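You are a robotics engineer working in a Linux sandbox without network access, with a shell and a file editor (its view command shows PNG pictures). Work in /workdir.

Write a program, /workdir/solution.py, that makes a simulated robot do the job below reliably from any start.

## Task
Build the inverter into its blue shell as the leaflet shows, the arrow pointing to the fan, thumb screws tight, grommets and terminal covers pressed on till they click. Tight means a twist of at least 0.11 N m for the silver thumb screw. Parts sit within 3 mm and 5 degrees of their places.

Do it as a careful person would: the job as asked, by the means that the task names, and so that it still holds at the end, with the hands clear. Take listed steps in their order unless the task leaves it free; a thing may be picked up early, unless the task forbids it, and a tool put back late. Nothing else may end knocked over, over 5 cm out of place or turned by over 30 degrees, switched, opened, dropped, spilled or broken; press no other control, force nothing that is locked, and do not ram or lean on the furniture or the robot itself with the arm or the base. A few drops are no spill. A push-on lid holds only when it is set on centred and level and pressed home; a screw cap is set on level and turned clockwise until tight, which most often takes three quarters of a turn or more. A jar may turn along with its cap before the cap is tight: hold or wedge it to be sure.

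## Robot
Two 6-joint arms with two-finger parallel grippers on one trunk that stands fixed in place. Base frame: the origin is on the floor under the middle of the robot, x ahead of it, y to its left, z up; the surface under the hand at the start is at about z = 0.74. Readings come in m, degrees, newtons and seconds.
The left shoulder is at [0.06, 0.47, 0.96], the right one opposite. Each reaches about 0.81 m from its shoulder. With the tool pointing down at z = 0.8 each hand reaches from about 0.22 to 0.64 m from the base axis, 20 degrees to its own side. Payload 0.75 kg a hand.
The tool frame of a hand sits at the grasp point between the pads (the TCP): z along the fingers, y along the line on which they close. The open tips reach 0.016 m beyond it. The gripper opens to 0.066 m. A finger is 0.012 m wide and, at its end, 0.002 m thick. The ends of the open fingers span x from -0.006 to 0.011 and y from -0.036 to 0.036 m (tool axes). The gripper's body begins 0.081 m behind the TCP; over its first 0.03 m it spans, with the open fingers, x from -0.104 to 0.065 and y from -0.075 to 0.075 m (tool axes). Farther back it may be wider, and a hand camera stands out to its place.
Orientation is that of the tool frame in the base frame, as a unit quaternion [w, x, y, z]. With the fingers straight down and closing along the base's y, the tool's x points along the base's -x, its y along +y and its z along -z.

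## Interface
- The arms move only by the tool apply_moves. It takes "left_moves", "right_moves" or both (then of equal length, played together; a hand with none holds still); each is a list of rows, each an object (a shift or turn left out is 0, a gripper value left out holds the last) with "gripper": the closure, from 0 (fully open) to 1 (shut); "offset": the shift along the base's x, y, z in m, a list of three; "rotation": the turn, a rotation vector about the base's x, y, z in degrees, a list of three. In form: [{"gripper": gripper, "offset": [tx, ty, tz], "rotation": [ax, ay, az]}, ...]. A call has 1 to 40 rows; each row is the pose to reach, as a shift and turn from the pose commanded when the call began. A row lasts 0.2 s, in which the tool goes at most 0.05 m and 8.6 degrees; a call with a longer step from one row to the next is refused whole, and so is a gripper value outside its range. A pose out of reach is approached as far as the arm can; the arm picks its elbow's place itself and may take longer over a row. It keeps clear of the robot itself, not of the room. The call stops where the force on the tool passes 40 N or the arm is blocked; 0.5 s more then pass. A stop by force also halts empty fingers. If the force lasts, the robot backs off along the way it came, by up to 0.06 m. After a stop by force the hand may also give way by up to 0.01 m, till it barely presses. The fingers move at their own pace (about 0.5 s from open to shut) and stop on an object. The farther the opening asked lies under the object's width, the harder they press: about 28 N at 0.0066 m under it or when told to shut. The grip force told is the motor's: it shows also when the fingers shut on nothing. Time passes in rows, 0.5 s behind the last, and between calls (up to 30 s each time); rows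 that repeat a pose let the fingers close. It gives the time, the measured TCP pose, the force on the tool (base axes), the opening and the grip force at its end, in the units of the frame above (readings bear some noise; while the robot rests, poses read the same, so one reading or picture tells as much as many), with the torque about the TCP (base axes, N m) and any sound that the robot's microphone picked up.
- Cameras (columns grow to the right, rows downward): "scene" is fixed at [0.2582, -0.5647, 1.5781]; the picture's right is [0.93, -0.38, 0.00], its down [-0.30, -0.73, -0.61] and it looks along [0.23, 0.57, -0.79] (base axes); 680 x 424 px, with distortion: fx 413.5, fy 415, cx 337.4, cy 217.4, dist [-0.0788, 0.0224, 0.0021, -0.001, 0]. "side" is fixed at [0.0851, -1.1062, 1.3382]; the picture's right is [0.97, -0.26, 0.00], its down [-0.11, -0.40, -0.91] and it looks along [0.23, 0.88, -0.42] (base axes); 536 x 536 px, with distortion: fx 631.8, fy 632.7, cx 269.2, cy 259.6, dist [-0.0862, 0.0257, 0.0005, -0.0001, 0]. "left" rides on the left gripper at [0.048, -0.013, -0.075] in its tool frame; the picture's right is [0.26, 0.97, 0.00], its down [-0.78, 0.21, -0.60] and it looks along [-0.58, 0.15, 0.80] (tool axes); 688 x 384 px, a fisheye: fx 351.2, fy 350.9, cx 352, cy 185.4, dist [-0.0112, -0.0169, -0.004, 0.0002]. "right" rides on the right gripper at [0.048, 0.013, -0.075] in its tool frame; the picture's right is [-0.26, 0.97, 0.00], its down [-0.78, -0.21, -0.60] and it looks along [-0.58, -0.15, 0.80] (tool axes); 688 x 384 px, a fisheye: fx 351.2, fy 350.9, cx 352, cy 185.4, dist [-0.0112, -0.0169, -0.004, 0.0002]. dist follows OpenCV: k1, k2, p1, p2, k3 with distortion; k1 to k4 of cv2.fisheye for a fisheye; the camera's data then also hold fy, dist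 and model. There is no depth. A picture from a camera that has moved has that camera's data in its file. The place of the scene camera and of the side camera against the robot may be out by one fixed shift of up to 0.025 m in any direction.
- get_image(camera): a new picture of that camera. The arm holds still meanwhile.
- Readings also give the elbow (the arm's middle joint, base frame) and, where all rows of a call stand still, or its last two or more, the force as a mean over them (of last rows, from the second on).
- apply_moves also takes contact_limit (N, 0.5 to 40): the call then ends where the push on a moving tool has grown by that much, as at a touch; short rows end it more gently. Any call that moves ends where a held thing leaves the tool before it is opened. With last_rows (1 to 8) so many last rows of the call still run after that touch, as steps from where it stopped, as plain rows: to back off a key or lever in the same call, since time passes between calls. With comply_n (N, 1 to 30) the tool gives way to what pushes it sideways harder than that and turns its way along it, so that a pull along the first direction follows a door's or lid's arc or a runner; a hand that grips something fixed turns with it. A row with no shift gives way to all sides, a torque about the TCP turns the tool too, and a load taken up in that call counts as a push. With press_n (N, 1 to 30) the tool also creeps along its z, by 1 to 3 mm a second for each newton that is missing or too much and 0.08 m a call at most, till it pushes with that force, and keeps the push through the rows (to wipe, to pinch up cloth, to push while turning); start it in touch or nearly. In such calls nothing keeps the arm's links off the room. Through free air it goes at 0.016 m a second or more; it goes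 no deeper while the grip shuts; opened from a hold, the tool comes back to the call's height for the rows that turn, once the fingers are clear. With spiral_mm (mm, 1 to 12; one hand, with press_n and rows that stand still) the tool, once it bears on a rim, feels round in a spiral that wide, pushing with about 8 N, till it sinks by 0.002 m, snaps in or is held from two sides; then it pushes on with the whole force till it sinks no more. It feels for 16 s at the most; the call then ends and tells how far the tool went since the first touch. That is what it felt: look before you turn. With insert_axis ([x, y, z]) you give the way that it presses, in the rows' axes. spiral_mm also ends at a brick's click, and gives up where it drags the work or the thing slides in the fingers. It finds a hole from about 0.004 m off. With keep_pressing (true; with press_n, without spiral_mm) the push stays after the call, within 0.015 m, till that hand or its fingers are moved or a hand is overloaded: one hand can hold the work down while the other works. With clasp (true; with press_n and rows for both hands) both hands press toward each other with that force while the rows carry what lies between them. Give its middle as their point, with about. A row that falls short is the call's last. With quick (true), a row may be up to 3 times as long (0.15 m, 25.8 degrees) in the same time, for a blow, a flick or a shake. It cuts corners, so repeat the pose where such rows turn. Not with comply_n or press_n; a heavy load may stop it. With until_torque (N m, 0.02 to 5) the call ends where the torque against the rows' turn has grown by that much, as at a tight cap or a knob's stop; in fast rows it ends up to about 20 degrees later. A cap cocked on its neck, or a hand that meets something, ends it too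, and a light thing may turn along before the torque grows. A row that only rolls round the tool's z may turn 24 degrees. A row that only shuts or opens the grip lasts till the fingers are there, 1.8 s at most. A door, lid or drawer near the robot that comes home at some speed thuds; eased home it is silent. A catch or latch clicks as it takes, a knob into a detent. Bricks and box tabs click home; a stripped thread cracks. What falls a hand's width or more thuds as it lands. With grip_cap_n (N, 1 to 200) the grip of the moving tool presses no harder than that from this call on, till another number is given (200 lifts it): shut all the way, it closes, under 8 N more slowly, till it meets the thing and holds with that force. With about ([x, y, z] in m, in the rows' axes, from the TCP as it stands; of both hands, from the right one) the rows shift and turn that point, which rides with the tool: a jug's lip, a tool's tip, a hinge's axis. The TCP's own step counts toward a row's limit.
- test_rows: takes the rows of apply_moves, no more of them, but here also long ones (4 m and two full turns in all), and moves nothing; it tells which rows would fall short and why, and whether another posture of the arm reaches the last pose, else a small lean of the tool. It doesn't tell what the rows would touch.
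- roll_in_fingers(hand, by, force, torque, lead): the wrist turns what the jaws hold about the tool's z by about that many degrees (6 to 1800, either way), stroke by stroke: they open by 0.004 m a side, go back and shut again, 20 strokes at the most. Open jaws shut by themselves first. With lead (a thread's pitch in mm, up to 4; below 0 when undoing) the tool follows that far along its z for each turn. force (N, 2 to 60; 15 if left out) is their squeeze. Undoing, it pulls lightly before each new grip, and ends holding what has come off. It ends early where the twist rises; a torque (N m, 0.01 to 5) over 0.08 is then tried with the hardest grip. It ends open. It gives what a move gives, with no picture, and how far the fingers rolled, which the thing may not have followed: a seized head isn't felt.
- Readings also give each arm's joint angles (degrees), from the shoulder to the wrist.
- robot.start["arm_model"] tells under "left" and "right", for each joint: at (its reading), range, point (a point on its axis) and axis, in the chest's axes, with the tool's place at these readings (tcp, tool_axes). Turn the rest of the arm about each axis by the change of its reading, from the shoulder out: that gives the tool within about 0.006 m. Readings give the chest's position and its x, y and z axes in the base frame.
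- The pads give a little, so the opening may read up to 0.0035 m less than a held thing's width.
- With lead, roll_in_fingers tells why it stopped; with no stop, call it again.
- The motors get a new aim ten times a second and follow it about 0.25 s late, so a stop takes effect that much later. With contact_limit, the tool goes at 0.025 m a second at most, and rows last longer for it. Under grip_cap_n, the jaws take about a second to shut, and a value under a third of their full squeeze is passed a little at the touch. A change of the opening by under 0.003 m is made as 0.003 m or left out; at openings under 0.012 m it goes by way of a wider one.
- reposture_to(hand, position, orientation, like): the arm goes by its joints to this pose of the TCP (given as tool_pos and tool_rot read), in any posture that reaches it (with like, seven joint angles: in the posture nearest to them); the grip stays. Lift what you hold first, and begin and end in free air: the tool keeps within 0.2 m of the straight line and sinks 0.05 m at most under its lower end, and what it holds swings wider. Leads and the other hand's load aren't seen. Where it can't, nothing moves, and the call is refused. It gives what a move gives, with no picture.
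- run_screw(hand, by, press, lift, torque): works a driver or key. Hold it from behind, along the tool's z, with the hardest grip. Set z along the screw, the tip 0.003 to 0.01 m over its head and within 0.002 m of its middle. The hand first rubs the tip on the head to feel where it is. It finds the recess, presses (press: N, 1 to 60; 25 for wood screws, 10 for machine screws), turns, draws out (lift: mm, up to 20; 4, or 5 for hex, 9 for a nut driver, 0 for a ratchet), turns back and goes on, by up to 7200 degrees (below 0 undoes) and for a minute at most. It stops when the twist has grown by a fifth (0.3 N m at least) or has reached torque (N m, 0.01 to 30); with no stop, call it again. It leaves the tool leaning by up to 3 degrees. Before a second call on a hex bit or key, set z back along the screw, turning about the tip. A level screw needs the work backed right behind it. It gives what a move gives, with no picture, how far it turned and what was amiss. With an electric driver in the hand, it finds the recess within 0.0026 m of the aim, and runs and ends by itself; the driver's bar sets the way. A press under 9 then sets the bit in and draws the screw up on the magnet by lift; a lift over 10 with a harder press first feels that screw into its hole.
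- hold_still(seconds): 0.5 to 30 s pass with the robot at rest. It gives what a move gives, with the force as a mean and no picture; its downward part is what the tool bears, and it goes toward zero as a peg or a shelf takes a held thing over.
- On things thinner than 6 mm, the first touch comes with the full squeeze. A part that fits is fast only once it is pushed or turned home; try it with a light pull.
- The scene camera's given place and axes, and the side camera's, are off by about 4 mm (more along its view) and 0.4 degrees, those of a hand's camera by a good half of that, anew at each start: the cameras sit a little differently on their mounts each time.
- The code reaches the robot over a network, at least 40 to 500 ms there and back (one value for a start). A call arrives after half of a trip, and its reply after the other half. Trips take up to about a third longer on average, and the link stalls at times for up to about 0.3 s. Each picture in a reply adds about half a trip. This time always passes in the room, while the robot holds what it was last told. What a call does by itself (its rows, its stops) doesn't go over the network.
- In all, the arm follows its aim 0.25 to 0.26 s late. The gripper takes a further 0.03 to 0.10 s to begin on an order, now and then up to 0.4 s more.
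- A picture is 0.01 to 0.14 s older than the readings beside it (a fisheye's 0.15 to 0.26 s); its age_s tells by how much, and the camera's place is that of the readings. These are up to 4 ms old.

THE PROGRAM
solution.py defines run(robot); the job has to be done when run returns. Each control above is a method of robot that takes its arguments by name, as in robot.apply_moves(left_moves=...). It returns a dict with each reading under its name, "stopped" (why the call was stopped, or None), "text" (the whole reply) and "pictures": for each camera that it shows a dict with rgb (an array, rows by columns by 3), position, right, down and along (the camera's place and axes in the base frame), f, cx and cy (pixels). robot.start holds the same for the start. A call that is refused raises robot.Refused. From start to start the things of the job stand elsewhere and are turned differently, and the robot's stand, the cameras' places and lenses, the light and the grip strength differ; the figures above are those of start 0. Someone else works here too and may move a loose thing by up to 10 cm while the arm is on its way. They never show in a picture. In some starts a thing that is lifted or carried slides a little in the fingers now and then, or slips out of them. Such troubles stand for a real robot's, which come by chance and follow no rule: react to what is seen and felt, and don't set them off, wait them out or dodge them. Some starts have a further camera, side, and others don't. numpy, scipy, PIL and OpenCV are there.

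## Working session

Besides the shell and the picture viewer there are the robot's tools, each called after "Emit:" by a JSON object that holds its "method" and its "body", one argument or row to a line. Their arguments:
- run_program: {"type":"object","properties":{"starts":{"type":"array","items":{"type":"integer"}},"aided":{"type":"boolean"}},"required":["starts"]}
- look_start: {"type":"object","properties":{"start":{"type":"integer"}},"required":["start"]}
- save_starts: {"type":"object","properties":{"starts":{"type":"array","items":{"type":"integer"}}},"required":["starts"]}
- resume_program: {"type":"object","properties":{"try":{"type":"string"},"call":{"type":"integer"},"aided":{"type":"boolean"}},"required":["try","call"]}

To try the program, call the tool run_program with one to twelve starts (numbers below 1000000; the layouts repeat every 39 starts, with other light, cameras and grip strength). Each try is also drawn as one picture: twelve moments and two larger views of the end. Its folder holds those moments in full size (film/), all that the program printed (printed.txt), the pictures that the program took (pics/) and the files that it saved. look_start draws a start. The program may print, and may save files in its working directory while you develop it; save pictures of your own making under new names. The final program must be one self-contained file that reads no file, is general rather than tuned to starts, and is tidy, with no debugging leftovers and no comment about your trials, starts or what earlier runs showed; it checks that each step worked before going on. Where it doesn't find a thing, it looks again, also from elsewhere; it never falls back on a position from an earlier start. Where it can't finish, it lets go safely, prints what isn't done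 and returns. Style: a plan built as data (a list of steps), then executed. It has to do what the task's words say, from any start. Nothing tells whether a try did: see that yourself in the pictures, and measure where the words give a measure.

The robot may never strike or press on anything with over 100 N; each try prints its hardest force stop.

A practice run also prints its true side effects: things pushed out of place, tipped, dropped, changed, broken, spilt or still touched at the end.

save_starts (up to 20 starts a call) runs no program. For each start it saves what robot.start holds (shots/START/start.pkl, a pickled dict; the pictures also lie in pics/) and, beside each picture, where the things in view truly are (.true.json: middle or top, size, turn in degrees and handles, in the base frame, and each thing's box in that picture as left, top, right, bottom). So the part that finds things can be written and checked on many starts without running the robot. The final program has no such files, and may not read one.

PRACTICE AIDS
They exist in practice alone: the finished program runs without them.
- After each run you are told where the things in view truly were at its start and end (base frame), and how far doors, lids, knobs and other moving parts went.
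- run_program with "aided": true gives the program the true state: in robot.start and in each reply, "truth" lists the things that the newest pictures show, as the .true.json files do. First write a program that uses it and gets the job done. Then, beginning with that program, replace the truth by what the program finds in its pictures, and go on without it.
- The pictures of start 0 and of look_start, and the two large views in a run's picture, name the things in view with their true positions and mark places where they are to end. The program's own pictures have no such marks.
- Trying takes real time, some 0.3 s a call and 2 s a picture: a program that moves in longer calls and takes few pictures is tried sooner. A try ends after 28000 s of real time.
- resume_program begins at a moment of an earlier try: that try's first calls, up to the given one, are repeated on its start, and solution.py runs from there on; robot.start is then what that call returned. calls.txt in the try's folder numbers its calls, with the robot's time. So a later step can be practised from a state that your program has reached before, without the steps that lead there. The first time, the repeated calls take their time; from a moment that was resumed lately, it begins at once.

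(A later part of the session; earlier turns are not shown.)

```bash
cd /workdir && cat /tmp/a0.txt /tmp/a1.txt | awk '{d=$7-$4; g=$8/$5; printf "%s %s %s %.2f %.2f d=%.2f g=%.2f c=%.2f %.2f\n",$1,$2,$3,$4,$7,d,g,$6,$9}' > /tmp/all.txt; wc -l /tmp/all.txt; echo; awk '$3!=90' /tmp/all.txt; echo; awk '$3==90' /tmp/all.txt | sort -t= -k3 -n -r | head -12; echo; cat src/l_ways.py
```

```text
239 /tmp/all.txt

059_start285 42 180 0.75 0.95 d=0.20 g=1.09 c=0.36 0.51
059_start285 271 180 0.50 0.72 d=0.22 g=1.23 c=0.47 0.69
059_start285 280 180 0.76 0.95 d=0.19 g=1.10 c=0.39 0.48
059_start285 290 180 0.77 0.95 d=0.18 g=1.07 c=0.36 0.50
059_start285 300 180 0.82 0.95 d=0.13 g=1.00 c=0.27 0.68
059_start285 310 180 0.78 0.95 d=0.17 g=1.06 c=0.37 0.52
059_start285 320 180 0.88 0.95 d=0.07 g=0.94 c=0.34 0.55
059_start285 329 180 0.76 0.95 d=0.19 g=1.07 c=0.44 0.59
059_start285 337 180 0.80 0.95 d=0.15 g=1.02 c=0.27 0.45
059_start285 345 180 0.87 0.95 d=0.08 g=0.95 c=0.37 0.49
059_start285 355 180 0.78 0.95 d=0.17 g=1.07 c=0.30 0.56
059_start285 365 180 0.83 0.95 d=0.12 g=0.99 c=0.37 0.67
059_start285 371 180 0.82 0.95 d=0.13 g=1.00 c=0.42 0.55
059_start285 380 180 0.78 0.94 d=0.16 g=1.03 c=0.42 0.51
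059_start285 386 180 0.79 0.95 d=0.16 g=1.05 c=0.61 0.77
059_start285 391 180 0.77 0.95 d=0.18 g=1.06 c=0.37 0.43
059_start285 400 180 0.82 0.95 d=0.13 g=1.00 c=0.37 0.49
059_start285 410 180 0.78 0.95 d=0.17 g=1.05 c=0.39 0.63
059_start285 423 180 0.87 0.95 d=0.08 g=0.94 c=0.39 0.48
059_start285 433 180 0.76 0.95 d=0.19 g=1.09 c=0.47 0.50
059_start285 443 180 0.85 0.95 d=0.10 g=0.98 c=0.38 0.57
059_start285 454 180 0.81 0.95 d=0.14 g=1.02 c=0.38 0.54
059_start285 463 180 0.87 0.95 d=0.08 g=0.94 c=0.39 0.58
059_start285 472 180 0.86 0.95 d=0.09 g=0.96 c=0.44 0.57
059_start285 481 180 0.77 0.95 d=0.18 g=1.07 c=0.41 0.60
059_start285 491 180 0.87 0.95 d=0.08 g=0.94 c=0.38 0.56
059_start285 500 180 0.84 0.95 d=0.11 g=0.98 c=0.42 0.64
059_start285 509 180 0.77 0.95 d=0.18 g=1.09 c=0.33 0.55
059_start285 519 180 0.84 0.95 d=0.11 g=1.01 c=0.45 0.55
059_start285 529 180 0.77 0.95 d=0.18 g=1.06 c=0.31 0.51
059_start285 541 180 0.90 0.95 d=0.05 g=0.90 c=0.42 0.51
059_start285 552 180 0.78 0.93 d=0.15 g=1.10 c=0.45 0.52
059_start285 561 180 0.87 0.94 d=0.07 g=1.00 c=0.37 0.53
059_start285 567 180 0.77 0.95 d=0.18 g=1.06 c=0.41 0.55
059_start285 576 180 0.89 0.95 d=0.06 g=0.99 c=0.40 0.66
059_start285 585 180 0.77 0.94 d=0.17 g=1.06 c=0.38 0.54
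059_start288 131 66 0.85 0.94 d=0.09 g=0.95 c=0.55 0.52

058_start239 29 90 0.91 0.94 d=0.03 g=1.00 c=0.62 0.40
059_start286 41 90 0.89 0.92 d=0.03 g=0.99 c=0.74 0.58
059_start286 245 90 0.68 0.70 d=0.02 g=0.99 c=0.67 0.40
059_start276 29 90 0.93 0.94 d=0.01 g=0.99 c=0.68 0.48
058_start271 506 90 0.83 0.85 d=0.02 g=0.99 c=0.52 0.51
058_start271 33 90 0.79 0.84 d=0.05 g=0.99 c=0.68 0.60
058_start251 524 90 0.89 0.90 d=0.01 g=0.99 c=0.64 0.44
059_start290 30 90 0.78 0.82 d=0.04 g=0.98 c=0.61 0.55
059_start285 244 90 0.94 0.95 d=0.01 g=0.98 c=0.61 0.77
059_start282 40 90 0.94 0.95 d=0.01 g=0.98 c=0.63 0.61
059_start279 28 90 0.94 0.94 d=0.00 g=0.98 c=0.77 0.49
059_start275 38 90 0.81 0.83 d=0.02 g=0.98 c=0.41 0.72



# ---------------------------------------------------------------- choosing grasps, and sites at which to change them

@dataclass(frozen=True)
class Entry:
    """The `heights` at which a part may catch on its way in, and how true its `lead` must be there (`slack`, in mm and degrees).

    It goes in freely to the height `depth`. `rubs` are the forces and reaches with which it may be worked free; after each, it may stop
    higher by `give`. A narrow `hole` is looked for on its own. For a `level` push, the other hand has to hold the case.
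    """
    heights: tuple
    hover: float
    lead: np.ndarray
    slack: tuple
    rubs: tuple = ((2, 1.5), (3.5, 2), (5, 2.5), (6.5, 3))
    hole: Face = None
    depth: float = -0.001
    give: float = 0.0004
    level: bool = False


Site = namedtuple("Site", "T fee host entry rest seat", defaults=[None])  # T: a part's pose there; fee: the cost of a stop there on the way
Leg = namedtuple("Leg", "thing arm grasp pick site place opener", defaults=[None])  # pick, place: the part's poses, spun to suit the grasp
FLAT_ENTRY = Entry((0.0,), 0.03, np.eye(4), (3, 3, 1.2, 1.5, 1.5, 8), rubs=())
RACK_ENTRY = Entry((0.013,), 0.025, np.eye(4), (0.6, 0.6, 1.2, 1.5, 1.5, 1.5))
TOPPLING = {SCREW: resting(55, 11.3, 24), PAD: resting(45, 8.5, 24),  # for a hand that cannot lay them quite as they rest
            **dict.fromkeys((FAN, OUTLET), resting(-9, 0.2, 24)._replace(lying=True))}


class Floor(Chart):
    """How much free bench there is round each spot."""

    def __init__(self, scenery):
        super().__init__((0.52, 0, TABLE), (0.42, 0.7), 2 * MM)
        free = np.pad(np.ones(np.subtract(self.points.shape[:2], 2), np.uint8), 1)
        for corners in by_height(scenery):
            self.fill(free, corners, 0)
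        self.room = cv2.distanceTransform(free, cv2.DIST_L2, 5) * self.step

    def clearance(self, shape, poses):
        """How far a shape keeps from all else in each of many poses."""
        found = []
        for some in np.array_split(poses, 1 + len(poses) // 1000):
            cells = self.cells(shape.footprint @ some[:, :2, :3].transpose(0, 2, 1) + some[:, None, :2, 3]) + 0.5
            found.append(self.room.ravel()[np.ravel_multi_index(cells.astype(int).T, self.room.shape, "clip")].min(axis=0))
        return np.concatenate(found)


def level_poses(xs, ys, yaws):
    poses = np.tile([flat(0, 0, yaw) for yaw in yaws], (len(xs), len(ys), 1, 1, 1))
    poses[..., 0, 3], poses[..., 1, 3] = xs[:, None, None], ys[:, None]
    return poses.reshape(-1, 4, 4)


def under(points, poses, margin):
    """Whether the case in each of many poses comes within a margin of each of some points."""
    x, y = np.moveaxis(np.abs((points[:, :2] - poses[:, None, :2, 3]) @ poses[:, :2, :2]) - margin, -1, 0)
    return (x < 0.118) & (y < 0.046) | (x < 0.095) & (y < 0.072 - margin / 3)


def in_the_way(cell, points, poses):
    """Whether the case in each of many poses would keep the hands from each of some points. Far off, they come in at a slant."""
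    ways = np.array([(arm.chain.shoulder - points) * (1, 1, 0) for arm in cell.arms])
    way = ways[np.linalg.norm(ways, axis=2).argmin(axis=0), np.arange(len(points))]
    slant = np.clip(np.linalg.norm(way, axis=1, keepdims=True) - 0.55, 0, 0.08) * unit(way)
    return under(points, poses, 0.033) | under(points + slant, poses, 0.033)


def reach_costs(cell, grasps, poses):
    """What it costs to work at each pose of a part, for each arm and each grasp."""
    if len(poses) > 1 and len(poses) * len(grasps) > 30000:
        return np.vstack([reach_costs(cell, grasps, some) for some in np.array_split(poses, 2)])
    tools = poses[..., None, :, :] @ np.array([g.T for g in grasps])
    tools[..., 2, 3] += 0.025
    leaning = (np.arccos(np.clip(-tools[..., 2, 2], -1, 1)) / 1.0) ** 2 + np.array([g.cost for g in grasps]) / 2
    return np.stack([effort(arm, tools, np.array([g.weight for g in grasps])) + leaning for arm in cell.arms], axis=-2)


def slant(grasp):
    """By how many degrees a grasp leans about its closing line; above zero, the camera comes over the part's top."""
    return round(np.degrees(np.arctan2(grasp.T[2, 0], -grasp.T[2, 2])))


def crowding(grasp, at, scenery, out=0.025 * Z, hover=0 * Z):
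    """The cost of what stands near the open hand on a part at a pose, and on its ways from there; infinite if it touches.

    The part leaves by `out`, and is brought by way of `hover`.
    """
    T, (jaws, body) = at @ grasp.T, hand(grasp.opening)
    least = 0.006
    for away in (0 * Z, out / 3, out, -0.008 * T[:3, 2], -0.02 * T[:3, 2], -0.04 * T[:3, 2]):
        least = room([jaws], pose(away) @ T, scenery, least)
        if least < 0.0005:
            return np.inf
    behind = min(room([body], pose(away) @ T, scenery, 0.012) for away in (0 * Z, -0.04 * T[:3, 2], hover))
    return np.inf if behind < 0 else ((0.006 - least) / 0.005) ** 2 + ((0.012 - behind) / 0.012) ** 2


def steadying(cell, arm, T, gap):
    """The cost and the grasp by which the other hand best holds the case by its fins while an arm's tool pushes from T.

    The hands' aims run ahead of them as they press, and the robot lets those not meet either.
    """
    at, best = cell.one(LOWER).pose, (np.inf, None)
    scenery = cell.scenery() + [(shape, T) for shape, _ in hand(gap)] + [(HAND_BODY, pose(0.035 * at[:3, 0]) @ T)]
    costs = reach_costs(cell, FIN_GRASPS, at)[cell.arms.index(arm.partner)]
    for k in np.argsort(costs):
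        if costs[k] < min(best[0], NEVER) and (cost := costs[k] + crowding(FIN_GRASPS[k], at, scenery)) < best[0]:
            best = cost, FIN_GRASPS[k]
    return best


def thrusting(cell, poses):
    """What it costs each arm to push along the level z of each of many poses. It does that most gently by turning its waist."""
    ways = [unit(np.cross(Z, poses[..., :3, 3] - arm.chain.shoulder)) for arm in cell.arms]
    return np.stack([(np.maximum(0, 0.8 - abs((way * poses[..., :3, 2]).sum(axis=-1))) / 0.25) ** 2 for way in ways], axis=-1)


def roomy(kind, seat):
    """Where the open hand must have room on a part that is built in. The liner is let go with the fingers nearly shut."""
    return shift(z=0.03) @ seat if kind is LINER else seat


def strewn(cell):
    """The small parts that lie about."""
    return [t for t in cell.things if t.kind.small and t.seat is None and not t.lost]


def rests_for(things, at_once):
    """How a part may be put down. The outlet end leans on its sockets. What is not upright, or has to go `at_once`, may be tipped over."""
    kind, upset = things[0].kind, any(t.rest and t.rest.T[2, 2] < 0.8 for t in things)
    if kind in (FAN, OUTLET):
        return [TOPPLING[kind], *kind.fallen[1:]] if upset else [kind.fallen[0]] * (kind is OUTLET)
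    tipped = (kind.small or kind is PAD) and (at_once or upset and kind is not SCREW)
    return kind.rests[:1] + [TOPPLING.get(kind, kind.rests[-1])] * tipped


def resting_sites(cell, things, at_once=False):
    """Where a part may be put down on the bench for a while. Small parts can be cleared away for a shell, unless it has to go `at_once`."""
    kind, sites = things[0].kind, []
    moving = cell.riders(things[0]) if len(things) == 1 else []
    clearable = strewn(cell) if kind in (LOWER, UPPER) and not at_once else []
    floor, points = Floor(cell.scenery(moving + clearable) + cell.bounds), np.reshape([t.middle for t in clearable], (-1, 3))
    for rest in rests_for(things, at_once):
        yaws = [0] if rest.turns == 1 else range(0, 360 if rest.lying else 360 // kind.sides, 30)
        apart = 0.035 if rest.lying else 0.025
        poses = level_poses(np.arange(0.225, 0.66, apart), np.arange(-0.4, 0.41, apart), yaws) @ rest.T
        fees = 2 + rest.lying * (1 + 6 * (at_once and kind is not SCREW)) + 3 * (kind is OUTLET) + 8 * (rest is TOPPLING.get(kind)) + 4 * under(points, poses, 0.025).sum(axis=1)
        sites += [Site(T, fee + max(0, 1 - free / 0.05), cell.bench, FLAT_ENTRY, rest)
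                  for T, fee, free in zip(poses, fees, floor.clearance(kind.shape, poses)) if free > 0.012]
    return sites


class Relay:
    """The ways by which the hands may get one of some like parts from where it lies to other sites, in one leg or more.

    `cost` has a row for each pose at each site, the parts' own sites first, and a column for each arm and grasp.
    """

    def __init__(self, cell, things, sites, slants=(-90, 90), grasps=None):
        self.cell, self.things, self.kind = cell, things, things[0].kind
        sunk = [min(0, headroom([(t.shape, np.eye(4))], t.pose)) for t in things]
        self.sites = [Site(shift(z=-z) @ t.pose, np.inf, None, None, t.rest) for t, z in zip(things, sunk)] + sites
        self.grasps, self.vetted = grasps or self.kind.grasps, set()
        like = {lying: self.kind.alike(np.eye(4), lying) for lying in (False, True)}
        poses = [site.T @ like[bool(site.rest and site.rest.lying)] for site in self.sites]
        counts = [len(p) for p in poses]
        self.poses, self.first = np.vstack(poses), np.cumsum([0] + counts[:-1])
        self.site = np.repeat(np.arange(len(counts)), counts)
        self.fees = np.array([site.fee for site in self.sites])
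        cost = reach_costs(cell, self.grasps, self.poses)
        for k, grasp in enumerate(self.grasps):
            corners = apply(grasp.T, np.vstack([shape.hull for shape, _ in hand(grasp.opening)]))
            cost[(self.poses[:, 2, :3] @ corners.T).min(axis=1) + self.poses[:, 2, 3] < TABLE - 0.0006, :, k] = np.inf
            if not slants[0] <= slant(grasp) <= slants[1]:
                cost[np.repeat([site.rest is None for site in self.sites], counts), :, k] = np.inf
        self.cost, self.openers = cost, {}
        if self.kind in (FAN, OUTLET):
            self.allow_retilt()

    def allow_retilt(self):
        """An end may be taken with another tilt, the `opener`, than that with which it is put in."""
        for k in range(len(self.grasps)):
            self.vet(0, k)
        taking = self.cost[0].copy()
        for side, (k, grasp) in itertools.product((0, 1), enumerate(self.grasps)):
            costs = taking[side] + [3 + abs(slant(g) - slant(grasp)) / 50 if g.T[1, 1] * grasp.T[1, 1] > 0.5 else np.inf for g in self.grasps]
            if costs.min() < taking[side, k]:
                self.cost[0, side, k], self.openers[0, side, k] = costs.min(), self.grasps[costs.argmin()]

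    def vet(self, row, k):
        """Count in what stands in the way of a grasp at a row's pose. Tells whether that had not been done yet.

        The pad, and what lies close to the robot's deck, get the benefit of the doubt about their places, at a price.
        """
        if (row, k) in self.vetted:
            return False
        self.vetted.add((row, k))
        index, at = self.site[row], self.poses[row]
        site, thing = self.sites[index], self.things[min(index, len(self.things) - 1)]
        scenery = self.cell.scenery(self.cell.riders(thing) if site.host is None or len(self.things) == 1 else ())
        at, out = (roomy(self.kind, at), at[:3, 2]) if site.rest is None else (shift(z=0.002) @ at, Z)
        hover = site.entry.heights[0] + site.entry.hover if site.entry else 0
        tool, spare = self.poses[row] @ self.grasps[k].T, 0.003 * (self.grasps is self.kind.grasps)
        stops = np.array([pose(-spare * out) @ tool, tool @ shift(z=-0.04), pose(max(hover, self.kind.rise) * out) @ tool])
        self.cost[row, :, k] += [np.inf if np.isnan(arm.joints_for_all(stops)).any() else 0 for arm in self.cell.arms]
        crowded = crowding(self.grasps[k], at, scenery, self.kind.rise * out, hover * out)
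        if np.isinf(crowded) and site.host is None and site.rest and (self.kind is PAD or at[0, 3] < 0.28):
            raised = shift(z=site.rest.rise * MM * (self.kind is PAD)) @ at
            crowded = 6 + crowding(self.grasps[k], raised, scenery[:-1] + [(DECK, shift(x=-0.008))], self.kind.rise * out)
        self.cost[row, :, k] += crowded
        for side in np.flatnonzero(np.isfinite(self.cost[row, :, k])) if site.entry and site.entry.level else ():
            held = steadying(self.cell, self.cell.arms[side], tool, self.grasps[k].opening)[0]
            self.cost[row, side, k] += held / 2 + thrusting(self.cell, at)[side]
        return True

    def spread(self):
        """The least costs of getting a part to each row and into each grasp, and whence it comes in each case."""
        cost = self.cost.reshape(len(self.poses), -1)
        at = np.where(np.arange(len(self.sites)) < len(self.things), 0.0, np.inf)
        for _ in range(4):
            taking = at[self.site, None] + cost
            source, held = taking.argmin(axis=0), taking.min(axis=0)
            leaving = held + cost
            column, arrived = leaving.argmin(axis=1), leaving.min(axis=1)
            at = np.minimum(at, np.minimum.reduceat(arrived, self.first) + self.fees)
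        return arrived, column, held, source

    def holds(self, vetted):
        """What it costs to have a part in each arm's hand in each grasp."""
        for row, k in np.argwhere(np.isfinite(self.cost[self.site < len(self.things)]).any(axis=1)) if vetted else ():
            self.vet(row, k)
        return self.spread()[2].reshape(2, -1)

    def way(self, prices):
        """The cost and the legs of the best way to a site, given a price for ending at each."""
        prices = np.r_[np.full(len(self.things), np.inf), prices][self.site]
        for _ in range(1500):
            arrived, column, _, source = self.spread()
            row = (arrived + prices).argmin()
            total, legs = (arrived + prices)[row], []
            while np.isfinite(total) and (not legs or self.site[legs[0][0]] >= len(self.things)):
                if legs:
                    rows = np.flatnonzero(self.site == self.site[legs[0][0]])
                    row = rows[arrived[rows].argmin()]
                legs.insert(0, (source[column[row]], row, *divmod(column[row], len(self.grasps))))
            if not any([self.vet(row, k) for start, end, _, k in legs for row in (start, end)]):
                return total, [Leg(self.things[self.site[legs[0][0]]], self.cell.arms[arm], self.grasps[k], self.poses[start],
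                                   self.sites[self.site[end]], self.poses[end], self.openers.get((start, arm, k)))
                               for start, end, arm, k in legs]
        return np.inf, []

    def outlets(self, arm):
        """The legs by which an arm may put down the part that it holds: the easiest one for each sort of site."""
        side, away = self.cell.arms.index(arm), np.linalg.norm((self.poses - self.poses[0])[:, :2, 3], axis=1)
        prices = self.fees[self.site] + away / 0.15 + in_the_way(self.cell, self.poses[:, :3, 3], self.cell.one(LOWER).pose[None])[0]
        while np.isfinite(total := self.cost[:, side, 0] + prices).any():
            row = total.argmin()
            site = self.sites[self.site[row]]
            if not self.vet(row, 0):
                yield Leg(self.things[0], arm, self.grasps[0], self.poses[0], site, self.poses[row])
                prices[np.array([other.rest is site.rest for other in self.sites])[self.site]] = np.inf
```

```bash
cd /workdir && cat src/n_skill.py
```

```text
# ---------------------------------------------------------------- picking up and putting down

TIPS = pose(PINCH) @ turn(X, 180)
SHORT = 0.0025  # how far above an entry a part is lined up


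def sight(cell, arm, thing):
    """Observe a thing that ought to be in view, and give it up for lost if it is not."""
    view = cell.observe(arm, thing)
    if thing.rest and thing.kind is not LOWER and thing not in view.fits:
        as_it_lies = thing.rest._replace(T=pose((0, 0, thing.pose[2, 3] - TABLE), thing.pose[:3, :3]), turns=1)
        found = match([view], thing.shape, [as_it_lies], thing.middle)
        if found and found.score > thing.kind.sure:
            thing.lie(found.T, thing.rest, 3, 4)
            cell.measure_in(view, [thing], [thing])
    glinting = thing.kind is SCREW and thing.rest and thing.rest.lying and Chart(thing.pose[:3, 3], 0.005, MM).share([view], "silver").mean() > 0.5
    if not (glinting or set(cell.riders(thing)) & set(view.fits)):
        thing.lose()
        raise Trouble("the %s is not where it was" % thing.name)


def close_in(cell, leg):
    """Bring the open fingers round a thing and shut them. On the pad, they must stay above the heat sink."""
    arm, thing, grasp = leg.arm, leg.thing, leg.grasp
    perched = thing.kind is PAD and thing.middle[2] > TABLE + 0.04
    thing.respin(inv(thing.pose) @ leg.pick if thing.kind.sides > 1 else np.eye(4))

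    def goal(short):
        return shift(z=0.0016 * perched) @ thing.pose @ grasp.T @ shift(z=-short)

    planned = goal(0)
    cell.attempt = arm, planned
    cell.travel(arm, goal(0.04), grasp.opening)
    for short, pace in ((0.015, 0.025), (0, 0.006)):
        sight(cell, arm, thing)
        if max(np.divide(gap_between(planned, goal(0)), (0.012, 14))) > 1:
            cell.miss(thing)
            raise Trouble("the %s lies otherwise than it seemed" % thing.name)
        arm.glide(goal(short), pace=pace, free=short > 0)
    near = arm.settle(goal(0) @ TIPS, TIPS, (1.0, 1.0, 0.6 if grasp.width < 2 or thing.kind is PAD else 0.8, 1.5, 1.5, 1.5), tries=8) < 7
    if near:
        arm.grip(0)
    if not (near and holds(arm, grasp)):
        arm.grip(grasp.opening)
        arm.draw_back(0.04)
        thing.loosen(thing.play())
        cell.miss(thing)
        raise Trouble("the fingers did not shut on the %s as they should" % thing.name)


def holds(arm, grasp):
    return min(grasp.width - 2, 0.85 * grasp.width - 1) < arm.gap < grasp.width + 1.2 if grasp.width else arm.gap > 2


def grasped(leg):
    """A part's pose in the tool frame once the fingers have shut on it and drawn it between them."""
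    pinch = leg.grasp.T @ pose(PINCH)
    slid = twist(inv(leg.thing.pose @ pinch) @ leg.arm.tool.pose @ pose(PINCH)) * (1, 0, 1, 0, 1, 0)
    return pose(PINCH) @ inv(untwist(slid)) @ inv(pinch)


def pick(cell, leg):
    """Take hold of a thing and lift it."""
    if leg.opener:
        return retilt(cell, leg)
    close_in(cell, leg)
    lift(cell, leg)


def lift(cell, leg):
    arm, thing, held = leg.arm, leg.thing, grasped(leg)
    spread = doubt([2, 0.4, 2], [1, 1.2, 1]) if thing.kind is SCREW else doubt([1.2, 0.4, 1.2], [1.5, 3, 1.5])
    thing.put(arm.tool, held, carried(inv(held) @ pose(PINCH), spread))
    arm.load, arm.leg, arm.busy, thing.haunts, thing.misses = thing, leg, True, [thing.middle], 0
    arm.glide(pose(thing.kind.rise * Z if thing.rest else 0.03 * thing.pose[:3, 2]) @ arm.tool.pose, pace=0.012, free=False)
    if thing.kind.small:
        arm.draw_back(0.02)
    check_load(cell, arm)


def check_load(cell, arm, *doubted, alone=False):
    """Observe, and make sure that the hand still holds its part. The liner is too thin to show in the fingers' gap."""
    thing = arm.load
    view = cell.observe(arm, *doubted, only=[thing] * alone)
    gone = thing.kind is LINER and thing not in view.fits and np.percentile(Chart(thing.middle, 0.025, MM).share([view], "pale"), 80) < 0.4
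    if gone or not holds(arm, arm.leg.grasp):
        arm.drop()
        raise Trouble("the %s has left the fingers" % thing.name)
    return view


class Berth:
    """A held part and the place that it is going to. The z of `upright`, in the part's frame, is the way out of that place."""

    def __init__(self, cell, leg):
        self.cell, self.arm, self.thing, self.site, self.lean = cell, leg.arm, leg.thing, leg.site, np.eye(4)
        self.host, self.entry, self.place, self.opening = leg.site.host, leg.site.entry, leg.place, leg.grasp.opening
        self.leg, self.clicked = leg, False
        self.upright = pose(R=(self.host.pose @ self.place)[:3, :3].T) if leg.site.rest and leg.site.rest.lying else np.eye(4)

    @property
    def lead(self):
        return self.thing.T @ self.upright @ self.entry.lead

    @property
    def target(self):
        return self.host.pose @ self.place @ self.upright

    @property
    def axis(self):
        return self.target[:3, 2]

    @property
    def off(self):
        """The part's twist from its place."""
        return twist(inv(self.target @ self.lean) @ self.thing.pose @ self.upright)

    def goal(self, height):
        """The tool's pose with the part that far out of its place."""
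        return self.target @ shift(z=height) @ self.lean @ inv(self.thing.T @ self.upright)

    def look(self):
        """Measure the load, and what is round it unless that would upset the aim at a hole."""
        return check_load(self.cell, self.arm, self.cell.one(LOWER), alone=self.entry.hole is not None)

    def peek(self, points, share, height, stride, allowed=lambda T: True):
        """Observe from a height over the place, as far aside as it takes for the hand to leave a share of some points in sight."""
        arm, thing, last, over = self.arm, self.thing, self.arm.view, self.goal(height)

        def shows(T):
            camera = inv(T @ arm.camera.T)
            seen = in_sight(last, apply(camera, points), [(last.fingers, camera @ T), (thing.shape, camera @ T @ thing.T)])
            return seen.mean() >= share and allowed(T)

        steps = sorted(itertools.product(np.arange(-6, 7) * stride, repeat=2), key=norm)
        arm.glide(next(filter(shows, (pose((*step, 0)) @ over for step in steps)), over), pace=0.012)
        return check_load(self.cell, arm, self.cell.one(LOWER))

    def approach(self):
        """Bring the part over its place. Before a seat, make sure of the case, if need be by looking past the part."""
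        cell, arm, case, height = self.cell, self.arm, self.cell.one(LOWER), self.entry.heights[0] + self.entry.hover

        def easy(T):
            return (effort(arm, T) < effort(arm, arm.tool.pose) + 1.5
                    and room(hand(arm.gap) + [(self.thing.shape, self.thing.T)], T, cell.scenery([self.thing])) > 0.008)

        cell.attempt = arm, self.goal(0)
        cell.travel(arm, self.goal(height))
        if case in check_load(cell, arm, case).fits or self.site.seat is None:
            return
        miss = self.peek(apply(case.pose, case.shape.footprint[::4]), 0.22, height, 0.022, easy).missed.get(case)
        if miss and miss.seen > 100 and miss.cover < 0.22:
            raise Trouble("the case is not where it was")
        arm.glide(self.goal(height), pace=0.012)

    def find_hole(self, view):
        """The pose of the mouth of the entry's hole, if that shows in a picture."""
        fit = fit_shape(view, self.entry.hole, self.host.pose @ self.place, doubt([2, 2, 0.01], 0.01), (10, 6, 4, 2, 2))
        return fit.T @ pose(self.entry.hole.middle) if fit.cover > 0.7 else None

    def touch_down(self):
        """Stand the part's tip beside the entry's hole, which tells how far it stands out of the fingers."""
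        arm, belief, hole = self.arm, self.cell.belief, self.entry.hole
        top = (hole.middle - self.entry.lead[:3, 3])[2] if hole else self.entry.heights[0]
        self.lean = pose(0.006 * self.place[0, :3])
        arm.glide(self.goal(top + 0.005), pace=0.012)
        last = np.inf
        for height in top + np.arange(1, -10, -2) * MM:
            arm.glide(self.goal(height), pace=0.003, free=False)
            sunk, last = last - self.off[2], self.off[2]
            if last > height + 0.003 and sunk < 0.0008:
                slope = self.thing.slope(self.host)[2:3]
                belief.learn(slope, slope @ belief.P @ slope.T + (0.2 * MM) ** 2, [top - last], 0)
                arm.glide(self.goal(top + 0.008), pace=0.004, free=False)
                return
        raise Trouble("the %s meets nothing where it should" % self.thing.name)

    def aim(self):
        """Look at the entry's hole from where the hand does not hide it, and move the place to where it shows."""
        arm, thing = self.arm, self.thing
        view = self.peek(apply(self.host.pose @ self.place, self.entry.hole.rim * (2, 2, 1)), 1, self.entry.heights[0] + 0.014, 0.004)
        if thing not in view.fits or angle_between((arm.leg.grasp.T @ thing.T)[:3, 2], Z) > 8:
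            raise Trouble("the %s has turned in the fingers" % thing.name)
        mouth = self.find_hole(view)
        if mouth is None:
            raise Trouble("the hole for the %s is not to be seen" % thing.name)
        bore = find_bore(view, mouth, (self.host.pose @ self.site.seat)[:3, 3])
        mouth = mouth @ pose(bore * min(1.0, 0.5 + 0.3 * MM / (norm(bore) + 1e-6)))
        self.place = inv(self.host.pose) @ mouth @ pose(-self.entry.hole.middle)

    def enter(self, height):
        """Line the part up over a height at which it may catch, and take it a little way past."""
        arm = self.arm
        arm.glide(self.goal(height + 0.006), pace=0.012, free=height == self.entry.heights[0])
        if self.off[2] > height + 0.016:
            self.back_out()
            raise Trouble("something is in the way of the %s" % self.thing.name)
        for good_enough in (np.inf,) if self.entry is FLAT_ENTRY else (0, 2, np.inf):
            self.look()
            if arm.settle(self.goal(height) @ self.lead, self.lead, self.entry.slack, SHORT) < good_enough:
                break
        arm.advance(self.lead, min(SHORT + 0.003, self.off[2] + 0.001))

    def rub(self, force, reach):
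        self.arm.rub(self.goal(self.off[2] - 0.0015), self.lead, force, reach * MM)

    def sink(self, depth):
        """Ease the part down to a height, rubbing it free where it catches. Tells whether it got there."""
        rubs, stride = 0, 0.003
        for _ in range(15):
            height = max(depth, self.off[2] - stride)
            if self.off[2] > max(depth, 0) + 0.001:
                self.arm.glide(self.goal(height), pace=0.003, free=False)
            if height > depth and self.off[2] < height + stride / 2:
                stride = 0.008
                continue
            if height == depth or rubs % 2:
                self.look()
            if self.off[2] < max(depth, 0) + (0.0012 + self.entry.give * min(rubs, 3) if self.entry.rubs else 0.0035):
                return True
            if rubs == len(self.entry.rubs):
                break
            self.rub(*self.entry.rubs[rubs])
            rubs, stride = rubs + 1, 0.004
        return False

    def back_out(self):
        self.arm.glide(self.goal(self.entry.heights[0] + 0.012), pace=0.006, free=False)

    def work_in(self):
        """Take the part past each height at which it may catch, and down as far as it goes freely.

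        The tip of a small part is hidden from the camera, so it is also tried to either side along the fingers' faces.
        """
        heights = self.entry.heights
        for aside in (0, 1.1, -1.1, 0, 2.2, -2.2) if self.thing.kind.small else (0, 0, 0):
            self.lean = shift(y=aside * MM)
            if self.entry.hole:
                self.aim()
            for height, stop in zip(heights, [h + 0.006 for h in heights[1:]] + [self.entry.depth]):
                self.enter(height)
                if not self.sink(stop):
                    break
            else:
                return
            self.back_out()
        raise Trouble("the %s does not go in" % self.thing.name)

    def insert(self):
        self.approach()
        self.work_in()

    def release(self, opening=None):
        """Open the fingers, and take the part to stay where it is, or to drop flat if it leans."""
        arm, thing, rest = self.arm, self.thing, self.site.rest
        arm.relax()
        arm.grip(opening or self.opening)
        arm.unload()
        if rest:
            thing.lie(self.host.pose @ self.place, rest, 3, 5)
        else:
            off = self.off * ((0, 0, self.off[2] > 0, 0, 0, 0) if thing.kind.small else (0.5, 0.5, 0, 0, 0, 0.5))
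            thing.put(self.host, self.place @ untwist(off * (self.lean[2, 2] == 1)), 0)
            thing.loosen(thing.play())
        thing.rest, thing.seat, thing.berth, self.lean = rest, self.site.seat, self, np.eye(4)
        self.cell.one(LOWER).loosen(self.cell.one(LOWER).leeway([0.7, 0.7, 0], [0, 0, 0.4]))

    def let_go(self, opening=None):
        self.release(opening)
        self.arm.draw_back(0.05 if self.thing.kind is LINER else 0.035)

    def seen(self):
        """Whether the part shows about where it was let go, from here or else from other sides."""
        cell, thing = self.cell, self.thing
        view = cell.observe(self.arm, thing)
        for astray in (0, 1):
            if thing not in view.fits:
                thing.loosen(astray * thing.leeway([3, 3, 5], 5))
                view = cell.look_at(thing.middle, 0.14 + 0.8 * thing.shape.radius, thing, unlike=view)
        return thing in view.fits

    def confirm(self):
        if not self.seen():
            self.thing.lose()
            raise Trouble("the %s is not to be seen in its place" % self.thing.name)

    def seated(self):
        """Whether the part is in its seat. A small one that was given up for lost may have been found there again."""
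        thing = self.thing
        if thing.kind.small and thing.rest and self.axis @ thing.pose[:3, 2] > 0.9 and norm(self.off[:3] * (1, 1, 0.25)) < 0.005:
            thing.put(self.host, self.place, thing.leeway([1, 1, 4], [2, 2, 0]))
            thing.rest, thing.seat = None, self.site.seat
        return thing.seat is not None

    @property
    def home(self):
        """Whether the part is believed to sit in its place."""
        if self.thing.kind.small:
            return abs(self.off[2]) < (0.003 if self.thing.kind is SCREW else 0.0013)
        return norm(self.off[:3] * (1, 1, 0.8)) < (0.0023 if self.thing.kind is PAD else 0.0028) and np.degrees(norm(self.off[3:])) < 4.5


def anchored(leg):
    """The leg with its place told in the frame of the site's host, so that it follows what is learnt of the host."""
    return leg._replace(place=inv(leg.site.host.pose) @ leg.place)


def put_down(cell, leg):
    """Leave a held part at a site where it rests. One that may roll is looked for anew."""
    berth = Berth(cell, leg)
    berth.insert()
    berth.let_go()
    if leg.site.rest.lying or not berth.seen():
        leg.thing.lose()
        if not seek(cell, leg.thing):
            raise Trouble("the %s is nowhere to be seen" % leg.thing.name)


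def shift_part(cell, leg):
    leg = anchored(leg)
    pick(cell, leg)
    put_down(cell, leg)


def retilt(cell, leg):
    """Take an end with one tilt, and change that. It cannot stand alone, so it stands on the bench between the slack fingers."""
    arm, thing, grasps = leg.arm, leg.thing, [leg.opener, leg.grasp]
    scenery, poses = cell.scenery([thing]), level_poses(np.arange(0.3, 0.6, 0.025), np.arange(-0.4, 0.41, 0.025), range(0, 360, 15))
    poses = poses[Floor(scenery + cell.bounds).clearance(thing.shape, poses) > 0.02]
    costs = reach_costs(cell, grasps, poses)[:, cell.arms.index(arm)].sum(axis=1) + strides(poses, leg.pick) / 5
    roomy_ones = (poses[k] for k in np.argsort(costs)[:400] if costs[k] < NEVER and sum(crowding(g, poses[k], scenery) for g in grasps) < 0.5)
    if (at := next(roomy_ones, None)) is None:
        raise NoWay("there is no room to stand the %s" % thing.name)
    first = leg._replace(grasp=leg.opener, opener=None, site=Site(at, 0, cell.bench, FLAT_ENTRY, thing.rest), place=at)
    pick(cell, first)
    berth = Berth(cell, first)
    berth.insert()
    at = levelled(thing.pose)
    berth.release(leg.grasp.width + 4)
    try:
        thing.lie(at, thing.rest, 1, 1)
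        arm.glide(at @ leg.grasp.T, pace=0.012, free=False)
        arm.settle(at @ leg.grasp.T @ TIPS, TIPS, (1.5, 1.5, 1.5, 2, 2, 2), tries=4)
    finally:
        arm.grip(0)
        lift(cell, leg)


def fetch(cell, step):
    """Get a part for a step into the hand that can build it in, by way of other sites if need be. Returns the last leg."""
    parts, host, case = loose(cell, step.kind), cell.one(step.host), cell.one(LOWER)
    for _ in range(8):
        sites = resting_sites(cell, parts)
        goals = [Site(host.pose @ (seat if host is case else inv(host.seat) @ seat), np.inf, host, step.entry, None, seat)
                 for seat in free_seats(cell, step)]
        prices = np.r_[np.full(len(sites), np.inf), finishing(cell, step, np.array([goal.T for goal in goals]))]
        _, legs = Relay(cell, parts, sites + goals, step.slants).way(prices)
        if not legs:
            if not (step.kind.small and any(set_aside(cell, part, case.pose[None], True) for part in parts)):
                break
        elif len(legs) == 1:
            leg = anchored(legs[0])
            pick(cell, leg)
            return leg
        elif blocking := [t for t in strewn(cell) if step.kind is UPPER and under(t.middle[None], legs[0].place[None], 0.025).any()]:
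            if not set_aside(cell, blocking[0], np.array([case.pose, legs[0].place])):
                break
        else:
            shift_part(cell, legs[0])
            parts = [legs[0].thing]
    for part in parts:
        cell.miss(part)
    raise NoWay("there is no way to bring the %s" % step.kind.name)


def rough_grasps(cell, thing):
    """The best few rough grasps on a thing that lies on its side where no proper grasp can be had."""
    if not (thing.rest and thing.rest.lying) or np.isfinite(Relay(cell, [thing], []).holds(vetted=True)).any():
        return []
    costs = Relay(cell, [thing], [], grasps=thing.kind.rough_grasps).holds(vetted=True).min(axis=0)
    return [thing.kind.rough_grasps[k] for k in np.argsort(costs)[:8] if np.isfinite(costs[k])]


def set_aside(cell, thing, sweep, roughly=False):
    """Take a small part out of the way of the case, best to where both hands reach it. Tells whether there was a way."""
    sites = [site for site in resting_sites(cell, [thing]) if not roughly or site.rest.lying]
    grasps = rough_grasps(cell, thing) if roughly else thing.kind.grasps
    if not (sites and grasps):
        return False
    points, proper = np.array([site.T[:3, 3] for site in sites]), Relay(cell, [thing], sites)
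    reach = np.minimum(np.minimum.reduceat(proper.cost.min(axis=2), proper.first)[1:], 3).sum(axis=1) / 2
    prices = proper.fees[1:] + reach + under(points, sweep, 0.07).any(axis=0)
    prices[in_the_way(cell, points, sweep).any(axis=0)] = np.inf
    _, legs = (Relay(cell, [thing], sites, grasps=grasps) if roughly else proper).way(prices)
    if legs:
        shift_part(cell, legs[0])
    return bool(legs) or not roughly and set_aside(cell, thing, sweep, True)


def locate_case(cell):
    """Look at the whole case. Its edges alone do not tell if it has shifted far along itself."""
    case = cell.one(LOWER)
    view, riders = cell.look_at(case.middle, 0.25, case), cell.riders(case)
    rests = [case.rest._replace(T=turn(Z, heading(case.pose[:3, 0]) + angle), turns=1) for angle in range(-24, 25, 6)]
    if found := match([view], joined(riders), rests, case.middle, cell.scenery(riders)[:-1]):
        old, new = (fit_shape(view, case.shape, T, doubt([6, 6, 0.3], [0.15, 0.15, 5]), (20, 14, 10, 6, 4, 2, 2)) for T in (case.pose, found.T))
        if new.cover > old.cover and max(np.divide(gap_between(new.T, case.pose), (0.006, 5))) > 1:
            case.lie(levelled(new.T), case.rest, 3, 3)
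            cell.measure_in(view, riders, [case])
    if not set(riders) & set(view.fits):
        case.lose()
        raise Trouble("the case is not where it was")


def slide(cell, move):
    """Drag the case along the bench."""
    arm, case, grasp = move.leg.arm, move.leg.thing, move.leg.grasp
    close_in(cell, move.leg)
    try:
        for stop in [*move.sweep[3:-2:3], move.leg.place, move.leg.place]:
            if max(np.divide(gap_between(case.pose, stop), (0.005, 4))) > 1:
                hold = inv(levelled(case.pose)) @ levelled(arm.tool.pose @ inv(grasp.T)) @ grasp.T
                pull = arm.yielding(3.5 * unit((stop @ hold - arm.tool.pose)[:3, 3] * (1, 1, 0)) - 1.5 * Z, PINCH)
                arm.play([aim + pull for aim in arm.aims_for(arm.line(stop @ hold, 0.012))[:-1]])
                arm.relax()
                case.lie(levelled(arm.tool.pose @ inv(hold)), case.rest, 3, 3)
                cell.observe(arm, case)
    finally:
        arm.grip(grasp.opening)
        case.loosen(case.leeway([1.5, 1.5, 0], [0, 0, 1]))
        arm.draw_back(0.05)
    locate_case(cell)


def stand_case(cell, stances, steps):
    """Move the case, as far as that helps, to where the hands reach what comes next. Small parts are kept clear of it."""
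    case, stuck, trifles = cell.one(LOWER), [], 0
    for _ in range(20):
        move = stances.move(steps, stuck)
        trifles += bool(move and strides(case.pose, move.leg.place) < 0.15)
        if trifles > 2 and move and strides(case.pose, move.leg.place) < 0.15:
            move = None
        sweep = move.sweep if move else case.pose[None]
        later = [t for t in strewn(cell) if move or t.kind is not steps[0].kind]
        blocking = [t for t in later if t not in stuck and in_the_way(cell, t.middle[None], sweep).any()]
        if blocking:
            stuck += [] if set_aside(cell, blocking[0], sweep) else blocking[:1]
        elif move is None:
            return
        elif move.leg.site.entry:
            shift_part(cell, move.leg)
        else:
            slide(cell, move)
```

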